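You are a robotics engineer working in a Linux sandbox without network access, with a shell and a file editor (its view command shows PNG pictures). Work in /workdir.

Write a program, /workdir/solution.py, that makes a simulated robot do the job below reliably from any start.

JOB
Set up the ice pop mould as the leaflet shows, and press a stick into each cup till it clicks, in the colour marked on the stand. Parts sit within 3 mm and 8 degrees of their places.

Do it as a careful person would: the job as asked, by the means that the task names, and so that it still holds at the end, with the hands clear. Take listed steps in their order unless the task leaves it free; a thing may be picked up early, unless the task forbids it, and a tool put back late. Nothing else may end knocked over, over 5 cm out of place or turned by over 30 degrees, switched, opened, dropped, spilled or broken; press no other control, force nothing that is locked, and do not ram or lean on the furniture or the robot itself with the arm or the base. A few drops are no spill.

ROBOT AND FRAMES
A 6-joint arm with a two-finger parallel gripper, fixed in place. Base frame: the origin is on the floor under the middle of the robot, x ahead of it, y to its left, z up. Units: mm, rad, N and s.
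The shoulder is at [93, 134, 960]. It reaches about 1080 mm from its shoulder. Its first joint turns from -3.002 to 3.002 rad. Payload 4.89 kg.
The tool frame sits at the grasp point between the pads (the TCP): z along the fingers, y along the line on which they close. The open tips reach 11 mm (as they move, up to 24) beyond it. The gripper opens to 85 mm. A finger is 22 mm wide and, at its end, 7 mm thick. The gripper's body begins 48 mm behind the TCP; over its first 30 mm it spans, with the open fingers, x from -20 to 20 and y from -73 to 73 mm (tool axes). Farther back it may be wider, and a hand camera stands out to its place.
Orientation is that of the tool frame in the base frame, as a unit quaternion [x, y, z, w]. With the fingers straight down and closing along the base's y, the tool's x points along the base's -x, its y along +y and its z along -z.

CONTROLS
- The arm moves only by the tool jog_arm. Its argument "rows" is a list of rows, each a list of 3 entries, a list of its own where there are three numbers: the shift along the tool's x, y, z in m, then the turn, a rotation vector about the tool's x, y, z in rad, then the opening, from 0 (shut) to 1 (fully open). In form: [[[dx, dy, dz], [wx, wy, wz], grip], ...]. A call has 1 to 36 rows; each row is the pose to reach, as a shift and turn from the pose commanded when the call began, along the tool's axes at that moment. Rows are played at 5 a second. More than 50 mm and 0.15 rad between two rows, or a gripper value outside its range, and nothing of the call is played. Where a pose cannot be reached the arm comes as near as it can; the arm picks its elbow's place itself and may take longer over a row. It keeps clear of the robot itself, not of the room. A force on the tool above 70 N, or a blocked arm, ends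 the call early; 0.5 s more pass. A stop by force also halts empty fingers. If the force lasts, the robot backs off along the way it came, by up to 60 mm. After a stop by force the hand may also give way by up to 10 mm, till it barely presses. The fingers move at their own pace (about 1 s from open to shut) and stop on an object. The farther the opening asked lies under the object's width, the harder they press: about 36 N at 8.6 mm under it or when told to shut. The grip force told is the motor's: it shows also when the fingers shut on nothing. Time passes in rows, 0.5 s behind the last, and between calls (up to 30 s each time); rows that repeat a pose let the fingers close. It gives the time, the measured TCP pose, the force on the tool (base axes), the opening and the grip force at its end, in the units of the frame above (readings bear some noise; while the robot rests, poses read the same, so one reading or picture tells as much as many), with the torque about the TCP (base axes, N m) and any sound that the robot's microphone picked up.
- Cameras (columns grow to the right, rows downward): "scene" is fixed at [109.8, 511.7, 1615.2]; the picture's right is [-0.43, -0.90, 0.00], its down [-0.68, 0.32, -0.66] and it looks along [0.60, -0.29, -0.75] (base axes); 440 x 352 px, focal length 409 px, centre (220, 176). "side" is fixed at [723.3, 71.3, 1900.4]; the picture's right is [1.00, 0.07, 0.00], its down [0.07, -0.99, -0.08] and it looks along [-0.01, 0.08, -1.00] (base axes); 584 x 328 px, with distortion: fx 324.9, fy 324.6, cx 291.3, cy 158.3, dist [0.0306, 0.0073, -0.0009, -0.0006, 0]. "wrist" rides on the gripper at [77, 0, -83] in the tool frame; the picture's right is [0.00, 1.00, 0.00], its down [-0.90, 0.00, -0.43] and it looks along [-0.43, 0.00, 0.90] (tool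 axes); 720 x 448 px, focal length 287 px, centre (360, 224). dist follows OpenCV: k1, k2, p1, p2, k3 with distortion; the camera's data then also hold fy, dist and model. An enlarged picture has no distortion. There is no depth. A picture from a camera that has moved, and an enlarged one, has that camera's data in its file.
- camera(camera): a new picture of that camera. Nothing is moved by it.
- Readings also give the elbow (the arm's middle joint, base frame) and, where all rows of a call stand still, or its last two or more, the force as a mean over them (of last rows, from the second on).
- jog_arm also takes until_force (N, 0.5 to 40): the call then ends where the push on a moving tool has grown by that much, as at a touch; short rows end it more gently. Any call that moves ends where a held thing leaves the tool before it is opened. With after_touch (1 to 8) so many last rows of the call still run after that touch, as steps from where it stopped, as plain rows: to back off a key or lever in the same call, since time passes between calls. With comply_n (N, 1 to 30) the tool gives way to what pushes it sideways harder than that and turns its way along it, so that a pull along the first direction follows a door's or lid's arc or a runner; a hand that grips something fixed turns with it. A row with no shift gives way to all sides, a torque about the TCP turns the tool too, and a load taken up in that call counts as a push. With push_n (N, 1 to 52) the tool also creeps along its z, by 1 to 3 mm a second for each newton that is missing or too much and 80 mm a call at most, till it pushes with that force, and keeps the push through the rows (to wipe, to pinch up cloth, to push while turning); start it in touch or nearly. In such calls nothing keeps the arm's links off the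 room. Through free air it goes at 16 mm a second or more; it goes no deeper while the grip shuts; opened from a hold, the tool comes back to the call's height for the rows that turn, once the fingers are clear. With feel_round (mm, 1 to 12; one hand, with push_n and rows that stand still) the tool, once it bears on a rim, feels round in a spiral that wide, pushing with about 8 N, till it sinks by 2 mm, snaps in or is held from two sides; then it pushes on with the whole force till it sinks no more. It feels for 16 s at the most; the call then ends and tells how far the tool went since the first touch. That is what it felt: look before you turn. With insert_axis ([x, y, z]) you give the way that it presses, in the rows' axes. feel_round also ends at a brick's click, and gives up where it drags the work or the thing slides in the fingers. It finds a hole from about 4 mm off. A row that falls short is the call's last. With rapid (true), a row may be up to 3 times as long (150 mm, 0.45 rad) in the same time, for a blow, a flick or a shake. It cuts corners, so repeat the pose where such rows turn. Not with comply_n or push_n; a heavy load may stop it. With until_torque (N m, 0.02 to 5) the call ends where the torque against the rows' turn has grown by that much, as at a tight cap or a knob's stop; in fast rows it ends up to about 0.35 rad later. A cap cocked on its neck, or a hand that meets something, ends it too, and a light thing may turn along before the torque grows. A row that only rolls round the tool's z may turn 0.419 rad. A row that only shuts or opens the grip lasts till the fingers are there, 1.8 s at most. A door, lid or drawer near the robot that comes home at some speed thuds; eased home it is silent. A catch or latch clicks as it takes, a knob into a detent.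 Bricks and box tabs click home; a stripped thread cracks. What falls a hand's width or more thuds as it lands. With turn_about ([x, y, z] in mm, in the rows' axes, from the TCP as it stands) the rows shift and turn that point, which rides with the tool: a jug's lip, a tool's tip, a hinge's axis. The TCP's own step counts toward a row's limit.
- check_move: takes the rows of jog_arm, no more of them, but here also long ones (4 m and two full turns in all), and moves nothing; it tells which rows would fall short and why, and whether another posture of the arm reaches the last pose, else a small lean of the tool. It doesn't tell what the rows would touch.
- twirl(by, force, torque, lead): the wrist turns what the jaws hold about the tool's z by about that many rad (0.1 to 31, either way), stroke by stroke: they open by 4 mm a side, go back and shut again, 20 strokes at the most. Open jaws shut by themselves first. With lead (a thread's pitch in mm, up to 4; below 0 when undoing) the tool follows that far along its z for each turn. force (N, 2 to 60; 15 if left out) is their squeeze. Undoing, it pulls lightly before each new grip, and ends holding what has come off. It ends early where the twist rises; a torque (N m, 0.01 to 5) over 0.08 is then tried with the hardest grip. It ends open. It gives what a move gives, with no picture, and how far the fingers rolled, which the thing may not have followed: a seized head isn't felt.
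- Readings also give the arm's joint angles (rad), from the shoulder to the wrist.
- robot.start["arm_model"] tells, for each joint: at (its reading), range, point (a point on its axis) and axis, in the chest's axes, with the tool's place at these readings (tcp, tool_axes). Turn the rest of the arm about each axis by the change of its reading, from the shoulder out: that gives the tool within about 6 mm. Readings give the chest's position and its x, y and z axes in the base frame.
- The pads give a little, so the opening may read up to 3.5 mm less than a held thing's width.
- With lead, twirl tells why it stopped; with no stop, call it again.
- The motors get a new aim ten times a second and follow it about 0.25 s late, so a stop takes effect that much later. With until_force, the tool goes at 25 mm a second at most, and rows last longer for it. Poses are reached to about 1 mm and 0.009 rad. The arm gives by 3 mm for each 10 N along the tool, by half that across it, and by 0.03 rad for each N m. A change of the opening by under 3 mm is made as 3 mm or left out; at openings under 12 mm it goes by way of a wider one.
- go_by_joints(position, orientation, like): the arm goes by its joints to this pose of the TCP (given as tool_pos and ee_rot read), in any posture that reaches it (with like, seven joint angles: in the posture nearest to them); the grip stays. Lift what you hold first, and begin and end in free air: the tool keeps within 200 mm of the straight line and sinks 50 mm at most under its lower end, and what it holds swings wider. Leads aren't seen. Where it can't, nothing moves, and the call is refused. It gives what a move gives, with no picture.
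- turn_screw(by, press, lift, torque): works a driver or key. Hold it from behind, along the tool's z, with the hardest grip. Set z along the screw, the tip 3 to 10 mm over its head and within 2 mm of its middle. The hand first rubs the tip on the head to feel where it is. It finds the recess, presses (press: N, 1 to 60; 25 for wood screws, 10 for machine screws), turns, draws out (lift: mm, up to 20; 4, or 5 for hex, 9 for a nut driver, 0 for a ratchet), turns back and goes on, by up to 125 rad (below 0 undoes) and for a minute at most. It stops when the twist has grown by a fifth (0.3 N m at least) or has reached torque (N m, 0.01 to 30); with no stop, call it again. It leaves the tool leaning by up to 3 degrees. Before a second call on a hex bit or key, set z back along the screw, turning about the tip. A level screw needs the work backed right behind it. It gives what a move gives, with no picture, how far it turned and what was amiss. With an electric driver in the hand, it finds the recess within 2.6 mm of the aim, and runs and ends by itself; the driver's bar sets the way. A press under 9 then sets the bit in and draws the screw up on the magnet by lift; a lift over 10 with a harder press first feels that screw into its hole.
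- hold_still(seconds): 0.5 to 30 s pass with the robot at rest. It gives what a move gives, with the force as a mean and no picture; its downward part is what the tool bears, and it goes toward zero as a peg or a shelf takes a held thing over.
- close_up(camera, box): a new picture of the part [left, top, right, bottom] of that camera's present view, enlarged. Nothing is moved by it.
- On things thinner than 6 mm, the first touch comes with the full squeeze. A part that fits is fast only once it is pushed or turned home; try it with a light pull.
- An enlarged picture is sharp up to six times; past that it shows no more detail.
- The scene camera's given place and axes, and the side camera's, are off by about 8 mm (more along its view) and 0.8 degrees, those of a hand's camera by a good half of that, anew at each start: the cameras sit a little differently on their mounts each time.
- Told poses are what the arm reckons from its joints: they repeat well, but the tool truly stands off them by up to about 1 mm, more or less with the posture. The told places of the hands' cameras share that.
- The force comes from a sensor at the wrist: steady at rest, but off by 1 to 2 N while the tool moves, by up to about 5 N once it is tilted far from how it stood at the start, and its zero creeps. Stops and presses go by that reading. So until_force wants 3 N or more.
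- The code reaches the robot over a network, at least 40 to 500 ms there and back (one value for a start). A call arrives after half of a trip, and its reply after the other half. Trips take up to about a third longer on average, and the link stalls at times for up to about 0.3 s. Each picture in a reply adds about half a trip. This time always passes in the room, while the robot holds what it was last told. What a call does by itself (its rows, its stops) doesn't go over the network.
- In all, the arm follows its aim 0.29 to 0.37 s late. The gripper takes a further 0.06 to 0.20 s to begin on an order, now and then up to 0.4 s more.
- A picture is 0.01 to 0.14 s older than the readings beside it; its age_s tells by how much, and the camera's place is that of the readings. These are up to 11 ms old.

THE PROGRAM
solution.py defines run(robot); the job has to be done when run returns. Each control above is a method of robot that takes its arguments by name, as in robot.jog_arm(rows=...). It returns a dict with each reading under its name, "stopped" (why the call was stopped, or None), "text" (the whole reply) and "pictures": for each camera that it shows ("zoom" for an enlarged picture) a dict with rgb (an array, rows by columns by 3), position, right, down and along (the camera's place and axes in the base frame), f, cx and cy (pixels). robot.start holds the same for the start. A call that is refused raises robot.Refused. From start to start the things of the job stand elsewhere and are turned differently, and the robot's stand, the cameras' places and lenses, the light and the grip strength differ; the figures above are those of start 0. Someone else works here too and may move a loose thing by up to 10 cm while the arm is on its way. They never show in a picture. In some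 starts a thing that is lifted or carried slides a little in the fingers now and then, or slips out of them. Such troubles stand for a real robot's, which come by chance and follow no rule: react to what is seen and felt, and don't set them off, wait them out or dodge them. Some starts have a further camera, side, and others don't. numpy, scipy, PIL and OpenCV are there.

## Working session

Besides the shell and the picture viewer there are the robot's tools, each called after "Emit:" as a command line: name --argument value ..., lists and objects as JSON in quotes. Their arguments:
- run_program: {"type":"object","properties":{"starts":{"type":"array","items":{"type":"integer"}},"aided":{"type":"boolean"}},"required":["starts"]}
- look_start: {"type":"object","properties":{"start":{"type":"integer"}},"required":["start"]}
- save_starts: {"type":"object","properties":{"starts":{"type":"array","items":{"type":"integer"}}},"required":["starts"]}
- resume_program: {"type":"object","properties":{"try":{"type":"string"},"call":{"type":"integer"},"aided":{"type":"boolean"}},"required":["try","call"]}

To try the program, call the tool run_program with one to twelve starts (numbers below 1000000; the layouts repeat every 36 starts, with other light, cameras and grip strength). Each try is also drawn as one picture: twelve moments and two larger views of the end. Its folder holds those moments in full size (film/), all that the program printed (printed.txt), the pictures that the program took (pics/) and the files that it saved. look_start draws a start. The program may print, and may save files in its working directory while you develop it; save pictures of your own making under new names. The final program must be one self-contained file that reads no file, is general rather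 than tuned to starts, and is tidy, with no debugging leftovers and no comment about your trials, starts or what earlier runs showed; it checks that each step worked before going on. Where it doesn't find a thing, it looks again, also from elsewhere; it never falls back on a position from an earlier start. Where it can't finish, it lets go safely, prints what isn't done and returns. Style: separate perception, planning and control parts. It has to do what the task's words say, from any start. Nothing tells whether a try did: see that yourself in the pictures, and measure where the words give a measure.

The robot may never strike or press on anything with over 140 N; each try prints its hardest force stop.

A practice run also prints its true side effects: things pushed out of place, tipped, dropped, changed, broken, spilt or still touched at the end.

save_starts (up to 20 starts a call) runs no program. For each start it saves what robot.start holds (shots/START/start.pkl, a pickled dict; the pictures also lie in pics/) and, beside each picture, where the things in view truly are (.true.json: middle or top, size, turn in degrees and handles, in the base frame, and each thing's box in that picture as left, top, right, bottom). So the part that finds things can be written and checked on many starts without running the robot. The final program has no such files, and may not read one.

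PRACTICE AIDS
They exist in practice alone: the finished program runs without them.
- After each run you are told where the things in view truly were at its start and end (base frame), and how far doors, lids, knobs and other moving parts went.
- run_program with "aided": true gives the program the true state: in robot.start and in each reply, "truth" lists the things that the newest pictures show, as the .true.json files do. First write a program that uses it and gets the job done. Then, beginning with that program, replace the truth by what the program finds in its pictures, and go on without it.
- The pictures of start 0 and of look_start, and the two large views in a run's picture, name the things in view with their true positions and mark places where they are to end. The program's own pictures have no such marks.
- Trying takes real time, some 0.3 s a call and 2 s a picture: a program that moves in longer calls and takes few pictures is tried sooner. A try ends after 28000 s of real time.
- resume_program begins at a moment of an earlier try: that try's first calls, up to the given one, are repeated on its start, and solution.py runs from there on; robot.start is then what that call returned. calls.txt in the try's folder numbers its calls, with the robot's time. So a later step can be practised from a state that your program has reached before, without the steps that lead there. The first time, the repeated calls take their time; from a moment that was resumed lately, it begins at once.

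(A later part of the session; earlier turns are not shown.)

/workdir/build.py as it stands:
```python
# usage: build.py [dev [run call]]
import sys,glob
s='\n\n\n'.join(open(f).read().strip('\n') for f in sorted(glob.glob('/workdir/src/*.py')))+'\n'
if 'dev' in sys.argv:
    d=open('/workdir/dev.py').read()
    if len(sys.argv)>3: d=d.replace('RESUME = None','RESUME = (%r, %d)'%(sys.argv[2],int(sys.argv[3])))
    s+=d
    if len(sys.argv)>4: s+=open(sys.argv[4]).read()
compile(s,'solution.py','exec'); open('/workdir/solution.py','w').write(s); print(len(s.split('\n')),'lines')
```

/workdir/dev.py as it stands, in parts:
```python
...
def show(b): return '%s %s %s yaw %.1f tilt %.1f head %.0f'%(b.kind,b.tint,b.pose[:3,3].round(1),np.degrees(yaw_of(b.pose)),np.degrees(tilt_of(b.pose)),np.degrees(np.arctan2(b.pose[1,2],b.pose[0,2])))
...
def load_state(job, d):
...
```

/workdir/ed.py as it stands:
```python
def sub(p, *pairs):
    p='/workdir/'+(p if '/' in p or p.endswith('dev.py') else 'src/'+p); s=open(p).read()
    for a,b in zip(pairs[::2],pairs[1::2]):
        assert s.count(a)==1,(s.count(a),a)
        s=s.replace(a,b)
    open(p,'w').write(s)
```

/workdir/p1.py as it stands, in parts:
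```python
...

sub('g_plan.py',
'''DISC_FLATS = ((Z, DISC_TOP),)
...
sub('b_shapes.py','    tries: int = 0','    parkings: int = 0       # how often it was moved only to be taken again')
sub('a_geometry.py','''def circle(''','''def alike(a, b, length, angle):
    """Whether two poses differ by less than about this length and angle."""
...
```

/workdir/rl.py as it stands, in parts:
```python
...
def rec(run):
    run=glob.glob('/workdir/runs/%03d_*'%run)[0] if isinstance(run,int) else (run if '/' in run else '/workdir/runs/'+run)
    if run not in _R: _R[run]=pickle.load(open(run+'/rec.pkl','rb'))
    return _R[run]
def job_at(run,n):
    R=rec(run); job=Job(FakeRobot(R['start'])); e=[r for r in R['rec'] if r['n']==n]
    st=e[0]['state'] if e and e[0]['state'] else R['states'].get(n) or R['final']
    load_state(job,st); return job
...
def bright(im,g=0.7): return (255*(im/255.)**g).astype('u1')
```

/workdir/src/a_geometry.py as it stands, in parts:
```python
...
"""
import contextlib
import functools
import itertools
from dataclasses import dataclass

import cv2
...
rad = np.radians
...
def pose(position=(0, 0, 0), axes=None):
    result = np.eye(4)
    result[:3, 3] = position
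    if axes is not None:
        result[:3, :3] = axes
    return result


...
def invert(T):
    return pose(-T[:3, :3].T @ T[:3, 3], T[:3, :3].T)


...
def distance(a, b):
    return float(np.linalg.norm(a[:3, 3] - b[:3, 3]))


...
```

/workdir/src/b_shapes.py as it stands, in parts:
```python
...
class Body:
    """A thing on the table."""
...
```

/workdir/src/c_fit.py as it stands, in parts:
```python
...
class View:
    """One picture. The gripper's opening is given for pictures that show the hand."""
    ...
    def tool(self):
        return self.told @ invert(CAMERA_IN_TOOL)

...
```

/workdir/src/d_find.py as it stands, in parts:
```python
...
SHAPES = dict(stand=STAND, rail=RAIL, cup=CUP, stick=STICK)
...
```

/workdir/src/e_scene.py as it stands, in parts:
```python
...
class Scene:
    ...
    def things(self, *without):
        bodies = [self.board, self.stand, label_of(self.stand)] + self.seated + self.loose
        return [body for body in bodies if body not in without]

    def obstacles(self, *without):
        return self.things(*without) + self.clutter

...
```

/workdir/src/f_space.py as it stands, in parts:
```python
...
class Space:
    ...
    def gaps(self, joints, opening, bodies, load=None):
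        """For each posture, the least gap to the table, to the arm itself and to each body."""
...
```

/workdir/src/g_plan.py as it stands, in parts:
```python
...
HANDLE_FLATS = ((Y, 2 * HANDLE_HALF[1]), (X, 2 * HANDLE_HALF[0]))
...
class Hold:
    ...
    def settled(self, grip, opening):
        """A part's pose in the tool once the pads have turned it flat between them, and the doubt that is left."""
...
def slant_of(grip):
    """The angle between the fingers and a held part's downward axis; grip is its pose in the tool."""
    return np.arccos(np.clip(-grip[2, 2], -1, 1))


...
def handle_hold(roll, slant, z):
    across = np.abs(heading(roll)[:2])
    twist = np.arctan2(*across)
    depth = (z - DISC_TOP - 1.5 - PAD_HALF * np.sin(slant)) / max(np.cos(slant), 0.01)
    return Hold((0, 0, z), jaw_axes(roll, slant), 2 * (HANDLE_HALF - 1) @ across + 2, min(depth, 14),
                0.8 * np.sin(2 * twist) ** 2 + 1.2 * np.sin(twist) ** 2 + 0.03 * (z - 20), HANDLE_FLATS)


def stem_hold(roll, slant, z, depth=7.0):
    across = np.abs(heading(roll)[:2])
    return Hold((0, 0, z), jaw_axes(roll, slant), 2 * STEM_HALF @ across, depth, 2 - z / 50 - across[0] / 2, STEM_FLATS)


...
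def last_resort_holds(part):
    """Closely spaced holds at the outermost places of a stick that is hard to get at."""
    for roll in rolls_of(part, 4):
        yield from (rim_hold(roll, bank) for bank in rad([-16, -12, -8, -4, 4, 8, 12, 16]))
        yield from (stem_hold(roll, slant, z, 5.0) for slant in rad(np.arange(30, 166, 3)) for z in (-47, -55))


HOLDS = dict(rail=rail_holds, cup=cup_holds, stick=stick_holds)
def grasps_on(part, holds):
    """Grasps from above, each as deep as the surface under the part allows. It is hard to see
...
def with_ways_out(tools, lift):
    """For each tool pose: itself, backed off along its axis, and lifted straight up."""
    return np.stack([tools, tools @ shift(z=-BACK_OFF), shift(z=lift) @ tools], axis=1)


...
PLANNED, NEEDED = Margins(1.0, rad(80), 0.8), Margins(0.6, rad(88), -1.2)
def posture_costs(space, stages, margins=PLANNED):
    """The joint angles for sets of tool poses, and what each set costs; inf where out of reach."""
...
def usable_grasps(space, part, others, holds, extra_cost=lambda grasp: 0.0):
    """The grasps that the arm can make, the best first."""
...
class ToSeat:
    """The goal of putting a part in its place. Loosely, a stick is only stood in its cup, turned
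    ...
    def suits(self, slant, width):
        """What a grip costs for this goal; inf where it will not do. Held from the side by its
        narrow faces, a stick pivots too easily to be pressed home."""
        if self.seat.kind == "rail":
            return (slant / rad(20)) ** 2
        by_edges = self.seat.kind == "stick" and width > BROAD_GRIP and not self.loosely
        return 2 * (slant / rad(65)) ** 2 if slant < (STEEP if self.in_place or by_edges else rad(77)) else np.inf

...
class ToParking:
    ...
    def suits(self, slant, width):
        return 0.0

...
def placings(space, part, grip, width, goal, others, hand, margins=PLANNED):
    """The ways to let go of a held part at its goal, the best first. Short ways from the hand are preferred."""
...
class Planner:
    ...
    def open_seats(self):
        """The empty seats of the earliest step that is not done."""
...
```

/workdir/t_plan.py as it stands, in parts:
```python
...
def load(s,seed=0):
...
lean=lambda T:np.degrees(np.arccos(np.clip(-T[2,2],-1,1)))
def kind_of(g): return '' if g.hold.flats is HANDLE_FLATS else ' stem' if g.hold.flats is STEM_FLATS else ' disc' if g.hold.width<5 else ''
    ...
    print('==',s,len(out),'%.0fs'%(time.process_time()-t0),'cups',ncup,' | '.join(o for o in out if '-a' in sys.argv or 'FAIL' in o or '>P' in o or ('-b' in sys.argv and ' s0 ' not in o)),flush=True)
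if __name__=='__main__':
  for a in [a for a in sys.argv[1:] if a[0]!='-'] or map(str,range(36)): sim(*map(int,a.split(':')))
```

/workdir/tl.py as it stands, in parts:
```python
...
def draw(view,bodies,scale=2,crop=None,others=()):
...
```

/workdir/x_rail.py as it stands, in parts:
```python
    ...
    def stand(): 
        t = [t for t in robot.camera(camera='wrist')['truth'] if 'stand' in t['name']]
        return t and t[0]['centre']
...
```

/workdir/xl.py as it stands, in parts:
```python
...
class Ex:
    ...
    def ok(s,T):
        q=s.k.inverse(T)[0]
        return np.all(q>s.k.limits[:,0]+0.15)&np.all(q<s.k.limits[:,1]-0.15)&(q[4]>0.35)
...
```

```bash
cd /workdir; pkill -f t_plan.py; grep -E "^== (6|9) " v/p0.txt v/p1.txt | cut -c200-900; cat > t6.py <<'E'
exec(open('rl.py').read())
import cProfile,pstats
for run,n in (('019_start9',238),('019_start9',270),('019_start7',203),('019_start7',308)):
    job=job_at(run,-1); load_state(job,rec(run)['states'][n]); sc=job.scene; seat=job.planner.open_seats()[0]
    for part in [p for p in sc.loose if p.tint==sc.marks[seat.column]]:
        goal=ToSeat(seat,sc.stand,loosely=True); others=sc.obstacles(part); t=time.process_time()
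        gs=usable_grasps(job.space,part,others,stick_holds,lambda g:goal.suits(slant_of(g.hold.axes),g.hold.shut_width))
        print(run,n,show(part),len(gs),'%.1fs'%(time.process_time()-t),[(round(g.cost,1),round(np.degrees(slant_of(g.hold.axes))),g.opening,round(g.hold.width)) for g in gs[:6]])
        for g in gs[:3]:
            grip,_=g.hold.settled(invert(g.tool)@part.pose,g.hold.shut_width)
            print('    ',round(np.degrees(slant_of(grip))),[round(p.cost,1) for p in placings(job.space,part,grip,g.hold.shut_width,goal,others,g.tool)[:3]])
E
python3 t6.py
```

```text
s135 l26/28 stem [397 -28]->[-440  -95] | FAIL ['front middle stick'] ['stick yellow [ 35.9 -80.4  19.4] yaw -100 tilt 93.0 head 80']
82 l25/25 [156 176]->[-440  145] | sy>P 2.5+0.6 s105 l15/2 stem [ 184 -102]->[-400  -95] | sg>P 2.7+0.6 s105 l15/2 stem [ 236 -112]->[-400  -95] | FAIL ['front left stick'] ['stick red [353.7   6.7  19.6] yaw -163 tilt 107.0 head 17']
019_start9 238 stick yellow [  16.8 -124.3   19.6] yaw 174 tilt 106.6 head 1 2 0.2s [(np.float64(6.9), 75, 24, 16), (np.float64(6.9), 75, 24, 16)]
     75 [np.float64(3.3), np.float64(3.5), np.float64(3.6)]
     75 [np.float64(2.9), np.float64(2.9), np.float64(3.2)]
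019_start9 238 stick yellow [ 178.2 -104.6   19. ] yaw -138 tilt 103.0 head 120 0 0.2s []
019_start9 270 stick green [154.7 176.5  20. ] yaw 13 tilt 107.0 head -171 4 0.3s [(np.float64(7.8), 75, 32, 17), (np.float64(7.8), 75, 32, 17), (np.float64(9.1), 75, 24, 17), (np.float64(9.1), 75, 24, 17)]
     75 [np.float64(2.9), np.float64(3.0), np.float64(3.1)]
     75 [np.float64(2.9), np.float64(2.9), np.float64(3.3)]
     75 [np.float64(2.9), np.float64(3.1), np.float64(3.1)]
019_start9 270 stick green [ 236.5 -111.3   19.6] yaw 117 tilt 106.8 head 120 0 0.2s []
019_start7 203 stick red [ 353.2 -111.7   20. ] yaw 146 tilt 106.6 head -31 4 0.2s [(np.float64(6.1), 75, 32, 17), (np.float64(6.1), 75, 32, 17), (np.float64(7.4), 75, 24, 17), (np.float64(7.4), 75, 24, 17)]
     75 [np.float64(2.9), np.float64(2.9), np.float64(3.2)]
     75 [np.float64(2.9), np.float64(2.9), np.float64(2.9)]
     75 [np.float64(2.9), np.float64(2.9), np.float64(3.3)]
019_start7 203 stick red [ 234.  -123.1   19.3] yaw -3 tilt 107.0 head -7 8 0.2s [(np.float64(5.9), 75, 40, 12), (np.float64(5.9), 75, 40, 12), (np.float64(6.7), 75, 32, 12), (np.float64(6.7), 75, 32, 12), (np.float64(7.5), 75, 24, 17), (np.float64(7.5), 75, 24, 17)]
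     75 [np.float64(2.9), np.float64(2.9), np.float64(3.3)]
     75 [np.float64(2.9), np.float64(2.9), np.float64(2.9)]
     75 [np.float64(2.9), np.float64(2.9), np.float64(3.3)]
019_start7 308 stick green [-48.2 193.4  19.1] yaw 138 tilt 109.0 head -138 0 0.2s []
```

```bash
cd /workdir; cat > t7.py <<'E'
exec(open('t_plan.py').read().split("if __name__")[0])
def rep(sp,sc,part):
    built=[Body(seat.kind,SHAPES[seat.kind],sc.stand.pose@seat.place) for seat in sc.seats]
    print(show(part))
    for name,obs in (('now',sc.obstacles(part)),('bare',sc.obstacles(*sc.loose)),('built',sc.obstacles(*sc.loose,*sc.seated)+built)):
        for H in (stick_holds,last_resort_holds):
            gs=usable_grasps(sp,part,obs,H); print('  ',name,H.__name__,len(gs),['%.1f s%.0f l%.0f o%d%s'%(g.cost,np.degrees(slant_of(g.hold.axes)),lean(g.tool),g.opening,kind_of(g)) for g in gs[:4]])
sp,sc,pl=load(6); rep(sp,sc,min(sc.loose,key=lambda b:np.linalg.norm(b.pose[:2,3]-(36,-80))))
print([(t['name'],t['centre'],t['yaw'],t['tilt']) for t in lay.things(6) if 'yellow' in t['name']])
sp,sc,pl=load(9); rep(sp,sc,min(sc.loose,key=lambda b:np.linalg.norm(b.pose[:2,3]-(353,7))))
exec(open('rl.py').read())
job=job_at('019_start9',-1); load_state(job,rec('019_start9')['states'][19]); sc=job.scene
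rep(job.space,sc,min(sc.loose,key=lambda b:np.linalg.norm(b.pose[:2,3]-(353,7))))
print(job.space.shoulder)
E
python3 t7.py
```

```text
stick yellow [ 35.9 -80.4  19.4] yaw -100 tilt 93.0 head 80
   now stick_holds 927 ['2.7 s98 l16 o24 stem', '2.7 s90 l15 o24 stem', '2.7 s98 l16 o24 stem', '2.7 s98 l16 o24 stem']
   now last_resort_holds 10381 ['3.3 s93 l12 o24 stem', '3.3 s93 l12 o24 stem', '3.3 s96 l12 o24 stem', '3.3 s96 l12 o24 stem']
   bare stick_holds 927 ['2.7 s98 l16 o24 stem', '2.7 s90 l15 o24 stem', '2.7 s98 l16 o24 stem', '2.7 s98 l16 o24 stem']
   bare last_resort_holds 10381 ['3.3 s93 l12 o24 stem', '3.3 s93 l12 o24 stem', '3.3 s96 l12 o24 stem', '3.3 s96 l12 o24 stem']
   built stick_holds 658 ['2.7 s105 l19 o24 stem', '2.8 s105 l12 o24 stem', '2.8 s112 l24 o24 stem', '2.8 s112 l24 o24 stem']
   built last_resort_holds 7327 ['3.3 s96 l12 o24 stem', '3.3 s96 l9 o24 stem', '3.3 s99 l13 o24 stem', '3.3 s93 l12 o24 stem']
[('yellow pop stick', [736.0, 109.0, 760.0], 35.0, 93), ('yellow pop stick', [919.0, 92.0, 804.0], -45.0, 0)]
stick red [353.7   6.7  19.6] yaw -163 tilt 107.0 head 17
   now stick_holds 0 []
   now last_resort_holds 0 []
   bare stick_holds 0 []
   bare last_resort_holds 0 []
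   built stick_holds 0 []
   built last_resort_holds 0 []
stick red [353.6   7.7  20.5] yaw 17 tilt 108.8 head 16
   now stick_holds 0 []
   now last_resort_holds 0 []
   bare stick_holds 0 []
   bare last_resort_holds 0 []
   built stick_holds 0 []
   built last_resort_holds 0 []
[-517.53 -548.11  219.31]
```

```bash
cd /workdir; cat > p3.py <<'E'
from ed import sub
sub('g_plan.py','''def stem_hold(''','''def end_hold(roll, slant, aside):
    """By the handle's very end, with only one edge of the pads on it."""
    hold = handle_hold(roll, slant, 31)
    outward = hold.axes[:, 0] * np.sign(hold.axes[2, 0])
    return dataclasses.replace(hold, point=hold.point + aside * outward, cost=hold.cost + aside / 4)


def stem_hold(''',
'''for z in (-47, -55))
''','''for z in (-47, -55))
        yield from (end_hold(roll, slant, aside) for slant in rad(np.arange(60, 166, 3)) for aside in (0, 4, 8))
''')
sub('a_geometry.py','''import contextlib
''','''import contextlib
import dataclasses
''','''from dataclasses import dataclass
''','')
import glob,re
for f in glob.glob('src/*.py'):
    s=open(f).read(); s=re.sub(r'^@dataclass','@dataclasses.dataclass',s,flags=re.M); open(f,'w').write(s)
E
python3 p3.py; python3 t7.py | tail -16; python3 - <<'E'
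import cv2,json
im=cv2.imread('/workdir/shots/6/pics/000_wrist.png') if __import__('os').path.exists('/workdir/shots/6/pics/000_wrist.png') else None
import glob; print(glob.glob('/workdir/shots/6/pics/*.png'), glob.glob('/workdir/runs/*start6'), glob.glob('/workdir/v/found*'))
E
```

```text
[('yellow pop stick', [736.0, 109.0, 760.0], 35.0, 93), ('yellow pop stick', [919.0, 92.0, 804.0], -45.0, 0)]
stick red [353.7   6.7  19.6] yaw -163 tilt 107.0 head 17
   now stick_holds 0 []
   now last_resort_holds 0 []
   bare stick_holds 0 []
   bare last_resort_holds 0 []
   built stick_holds 0 []
   built last_resort_holds 0 []
stick red [353.6   7.7  20.5] yaw 17 tilt 108.8 head 16
   now stick_holds 0 []
   now last_resort_holds 0 []
   bare stick_holds 0 []
   bare last_resort_holds 0 []
   built stick_holds 0 []
   built last_resort_holds 0 []
[-517.53 -548.11  219.31]
['/workdir/shots/6/pics/000_scene.png', '/workdir/shots/6/pics/000_wrist.png', '/workdir/shots/6/pics/000_side.png'] [] ['/workdir/v/found14.pkl', '/workdir/v/found4.pkl', '/workdir/v/found3.pkl', '/workdir/v/found30.pkl', '/workdir/v/found19.pkl', '/workdir/v/found5.pkl', '/workdir/v/found0.pkl', '/workdir/v/found2.pkl', '/workdir/v/found27.pkl', '/workdir/v/found24.pkl', '/workdir/v/found12.pkl', '/workdir/v/found1.pkl']
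```

```bash
cd /workdir; cat > t8.py <<'E'
exec(open('t_plan.py').read().split("if __name__")[0]); exec(open('rl.py').read())
job=job_at('019_start9',-1); load_state(job,rec('019_start9')['states'][19]); sc=job.scene; sp=job.space
part=min(sc.loose,key=lambda b:np.linalg.norm(b.pose[:2,3]-(353,7))); obs=sc.obstacles(part)
print([show(b) for b in sc.loose if distance(b.pose,part.pose)<150])
gs=grasps_on(part,last_resort_holds); print(len(gs))
tools=np.array([g.tool for g in gs]); 
for name,st in (('there',tools[:,None]),('ways',with_ways_out(tools,40))):
  for M in (PLANNED,NEEDED):
    j,c=posture_costs(sp,st,M); ok=np.flatnonzero(np.isfinite(c))
    G=sp.gaps(j[ok,0],np.array([gs[i].opening for i in ok]),obs+[part]); m=G[:,:-1].min(1); m=np.minimum(np.where(G[:,0]>0.8,40,G[:,0]),G[:,1:-1].min(1))
    print(name,M.share,len(ok))
    for k in np.argsort(-m)[:5]:
        g=gs[ok[k]]; print('    gap %.1f table %.1f self %.1f s%.0f l%.0f o%d w%.0f'%(m[k],G[k,0],G[k,-1],np.degrees(slant_of(g.hold.axes)),lean(g.tool),g.opening,g.hold.width),kind_of(g),np.round(g.hold.point,0),'z',g.tool[:3,2].round(2),np.degrees(j[ok[k],:,2]).round(),(['-']+[b.kind for b in obs])[G[k,1:-1].argmin()])
E
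python3 t8.py; python3 -c "
import cv2,json
im=cv2.imread('/workdir/shots/6/pics/000_wrist.png');im2=cv2.imread('/workdir/shots/9/pics/000_side.png');print(im.shape)
cv2.imwrite('/workdir/v/a.png',cv2.resize(im,None,fx=1.6,fy=1.6))"
```

```text
['stick red [ 363.9 -113.3   19.2] yaw 38 tilt 106.5 head 34', 'stick red [353.6   7.7  20.5] yaw 17 tilt 108.8 head 16']
17582
there 1.0 4739
    gap -10.6 table 29.8 self 3.2 s126 l18 o10 w4  stem [  0   0 -55] z [ 0.3   0.03 -0.95] [15.] board
    gap -11.2 table 29.4 self 3.2 s129 l20 o10 w4  stem [  0   0 -55] z [ 0.35  0.04 -0.94] [24.] board
    gap -11.3 table 27.9 self 3.5 s126 l17 o10 w3  stem [  0   0 -47] z [ 0.28  0.08 -0.96] [12.] board
    gap -11.3 table 27.9 self 3.5 s126 l17 o10 w3  stem [  0   0 -47] z [ 0.28  0.08 -0.96] [12.] board
    gap -11.6 table 30.6 self 7.5 s126 l17 o18 w3  stem [  0   0 -55] z [ 0.28  0.08 -0.96] [19.] board
there 0.6 4908
    gap -10.6 table 29.8 self 3.2 s126 l18 o10 w4  stem [  0   0 -55] z [ 0.3   0.03 -0.95] [15.] board
    gap -10.6 table 29.8 self 3.2 s126 l18 o10 w4  stem [  0   0 -55] z [ 0.3   0.03 -0.95] [15.] board
    gap -11.2 table 29.4 self 3.2 s129 l20 o10 w4  stem [  0   0 -55] z [ 0.35  0.04 -0.94] [24.] board
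    gap -11.2 table 29.4 self 3.2 s129 l20 o10 w4  stem [  0   0 -55] z [ 0.35  0.04 -0.94] [24.] board
    gap -11.3 table 27.9 self 3.5 s126 l17 o10 w3  stem [  0   0 -47] z [ 0.28  0.08 -0.96] [12.] board
ways 1.0 4664
    gap -10.6 table 29.8 self 3.2 s126 l18 o10 w4  stem [  0   0 -55] z [ 0.3   0.03 -0.95] [15. 23. 12.] board
    gap -11.2 table 29.4 self 3.2 s129 l20 o10 w4  stem [  0   0 -55] z [ 0.35  0.04 -0.94] [24. 32. 23.] board
    gap -11.6 table 30.6 self 7.5 s126 l17 o18 w3  stem [  0   0 -55] z [ 0.28  0.08 -0.96] [19. 27. 17.] board
    gap -11.6 table 30.6 self 7.5 s126 l17 o18 w3  stem [  0   0 -55] z [ 0.28  0.08 -0.96] [19. 27. 17.] board
    gap -11.7 table 29.0 self 3.2 s132 l23 o10 w4  stem [  0   0 -55] z [ 0.39  0.06 -0.92] [31. 38. 30.] board
ways 0.6 4847
    gap -10.6 table 29.8 self 3.2 s126 l18 o10 w4  stem [  0   0 -55] z [ 0.3   0.03 -0.95] [15. 23. 12.] board
    gap -10.6 table 29.8 self 3.2 s126 l18 o10 w4  stem [  0   0 -55] z [ 0.3   0.03 -0.95] [15. 23. 12.] board
    gap -11.2 table 29.4 self 3.2 s129 l20 o10 w4  stem [  0   0 -55] z [ 0.35  0.04 -0.94] [24. 32. 23.] board
    gap -11.2 table 29.4 self 3.2 s129 l20 o10 w4  stem [  0   0 -55] z [ 0.35  0.04 -0.94] [24. 32. 23.] board
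    gap -11.3 table 27.9 self 3.5 s126 l17 o10 w3  stem [  0   0 -47] z [ 0.28  0.08 -0.96] [12. 22.  7.] board
(448, 720, 3)
```

```bash
cd /workdir; cat >> t8.py <<'E'
print('end holds')
gs=[g for g in gs if g.hold.flats is HANDLE_FLATS]; tools=np.array([g.tool for g in gs]); print(len(gs))
j,c=posture_costs(sp,tools[:,None],NEEDED); 
G=sp.gaps(np.nan_to_num(j[:,0]),np.array([g.opening for g in gs]),obs+[part]); ok=np.flatnonzero(np.isfinite(c)); print(len(ok), sorted(set(round(lean(gs[i].tool)) for i in ok))[:5])
m=G[:,1:-1].min(1)
for k in ok[np.argsort(-m[ok])[:8]]:
    g=gs[k]; print('    gap %.1f table %.1f self %.1f s%.0f l%.0f o%d w%.0f'%(m[k],G[k,0],G[k,-1],np.degrees(slant_of(g.hold.axes)),lean(g.tool),g.opening,g.hold.width),np.round(g.hold.point,0),'z',g.tool[:3,2].round(2),np.degrees(j[k,:,2]).round(),g.tool[:3,3].round())
ims=[]
for n in (11,13):
    R=rec('019_start9'); ns=[r['n'] for r in R['rec'] if r['name']=='camera'][:9]
for n in ns[4:6]:
    e=[r for r in R['rec'] if r['n']==n][0]; p=dict(e['reply']['pictures']['wrist']); p['rgb']=cv2.imdecode(p['rgb'],1); v=View(p,job.space.frame,job.arm.lens,85)
    ims.append(bright(draw(v,[],scale=3,crop=(part.middle,90))))
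im=cv2.imread('/workdir/shots/6/pics/000_wrist.png')
cv2.imwrite('v/a.png',np.vstack([np.hstack(ims),cv2.resize(im,(1080,672))]))
E
python3 t8.py | tail -11
```

```text
end holds
3190
270 [39, 40, 41, 42, 43]
    gap -16.5 table 3.9 self 4.7 s150 l42 o40 w15 [ 7.  1. 35.] z [ 0.61  0.25 -0.75] [9.] [375.  12.  31.]
    gap -16.9 table 3.4 self 1.7 s150 l42 o32 w15 [ 7.  1. 35.] z [ 0.61  0.25 -0.75] [8.] [376.  12.  30.]
    gap -17.3 table 2.5 self -4.9 s153 l44 o20 w12 [ 4.  0. 33.] z [ 0.67  0.2  -0.72] [12.] [372.  13.  27.]
    gap -17.4 table 3.4 self -0.1 s150 l42 o32 w15 [ 3.  0. 33.] z [ 0.61  0.25 -0.75] [15.] [371.  10.  30.]
    gap -17.4 table 4.0 self 4.1 s147 l39 o40 w15 [ 3.  0. 33.] z [ 0.57  0.25 -0.78] [8.] [372.  11.  31.]
    gap -17.4 table 2.7 self -5.0 s153 l44 o20 w13 [ 7.  1. 35.] z [ 0.66  0.23 -0.72] [9.] [376.  13.  28.]
    gap -17.4 table 3.9 self 2.9 s150 l41 o40 w13 [ 3.  0. 33.] z [ 0.62  0.22 -0.75] [10.] [371.  12.  29.]
    gap -17.5 table 3.2 self -1.2 s153 l44 o32 w13 [ 7.  1. 35.] z [ 0.66  0.23 -0.72] [10.] [376.  13.  29.]
```

View /workdir/v/a.png

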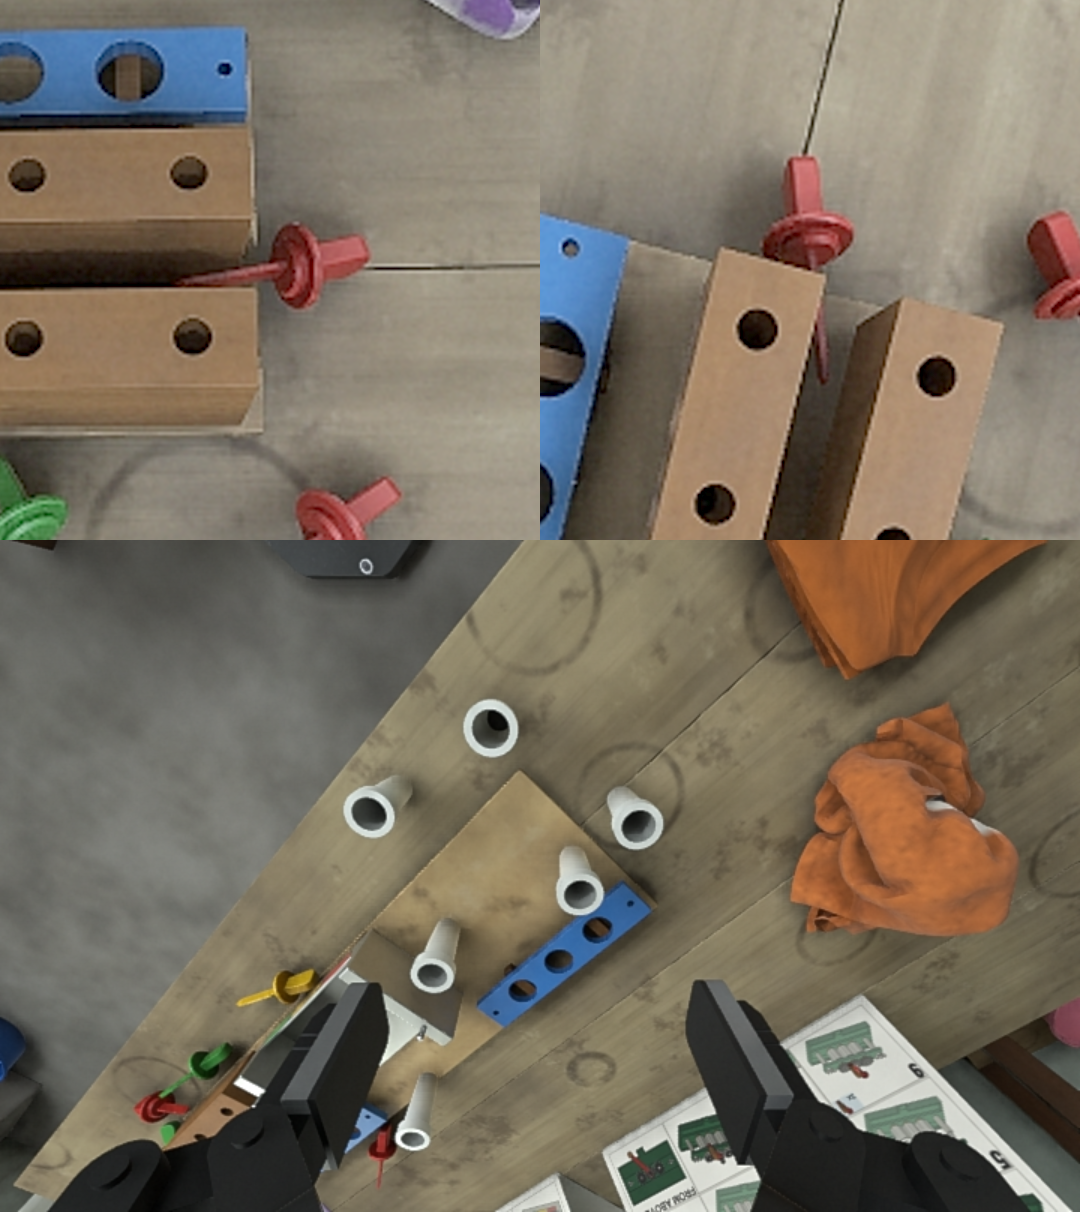

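```bash
cd /workdir; python3 build.py dev
```

```text
2275 lines
```

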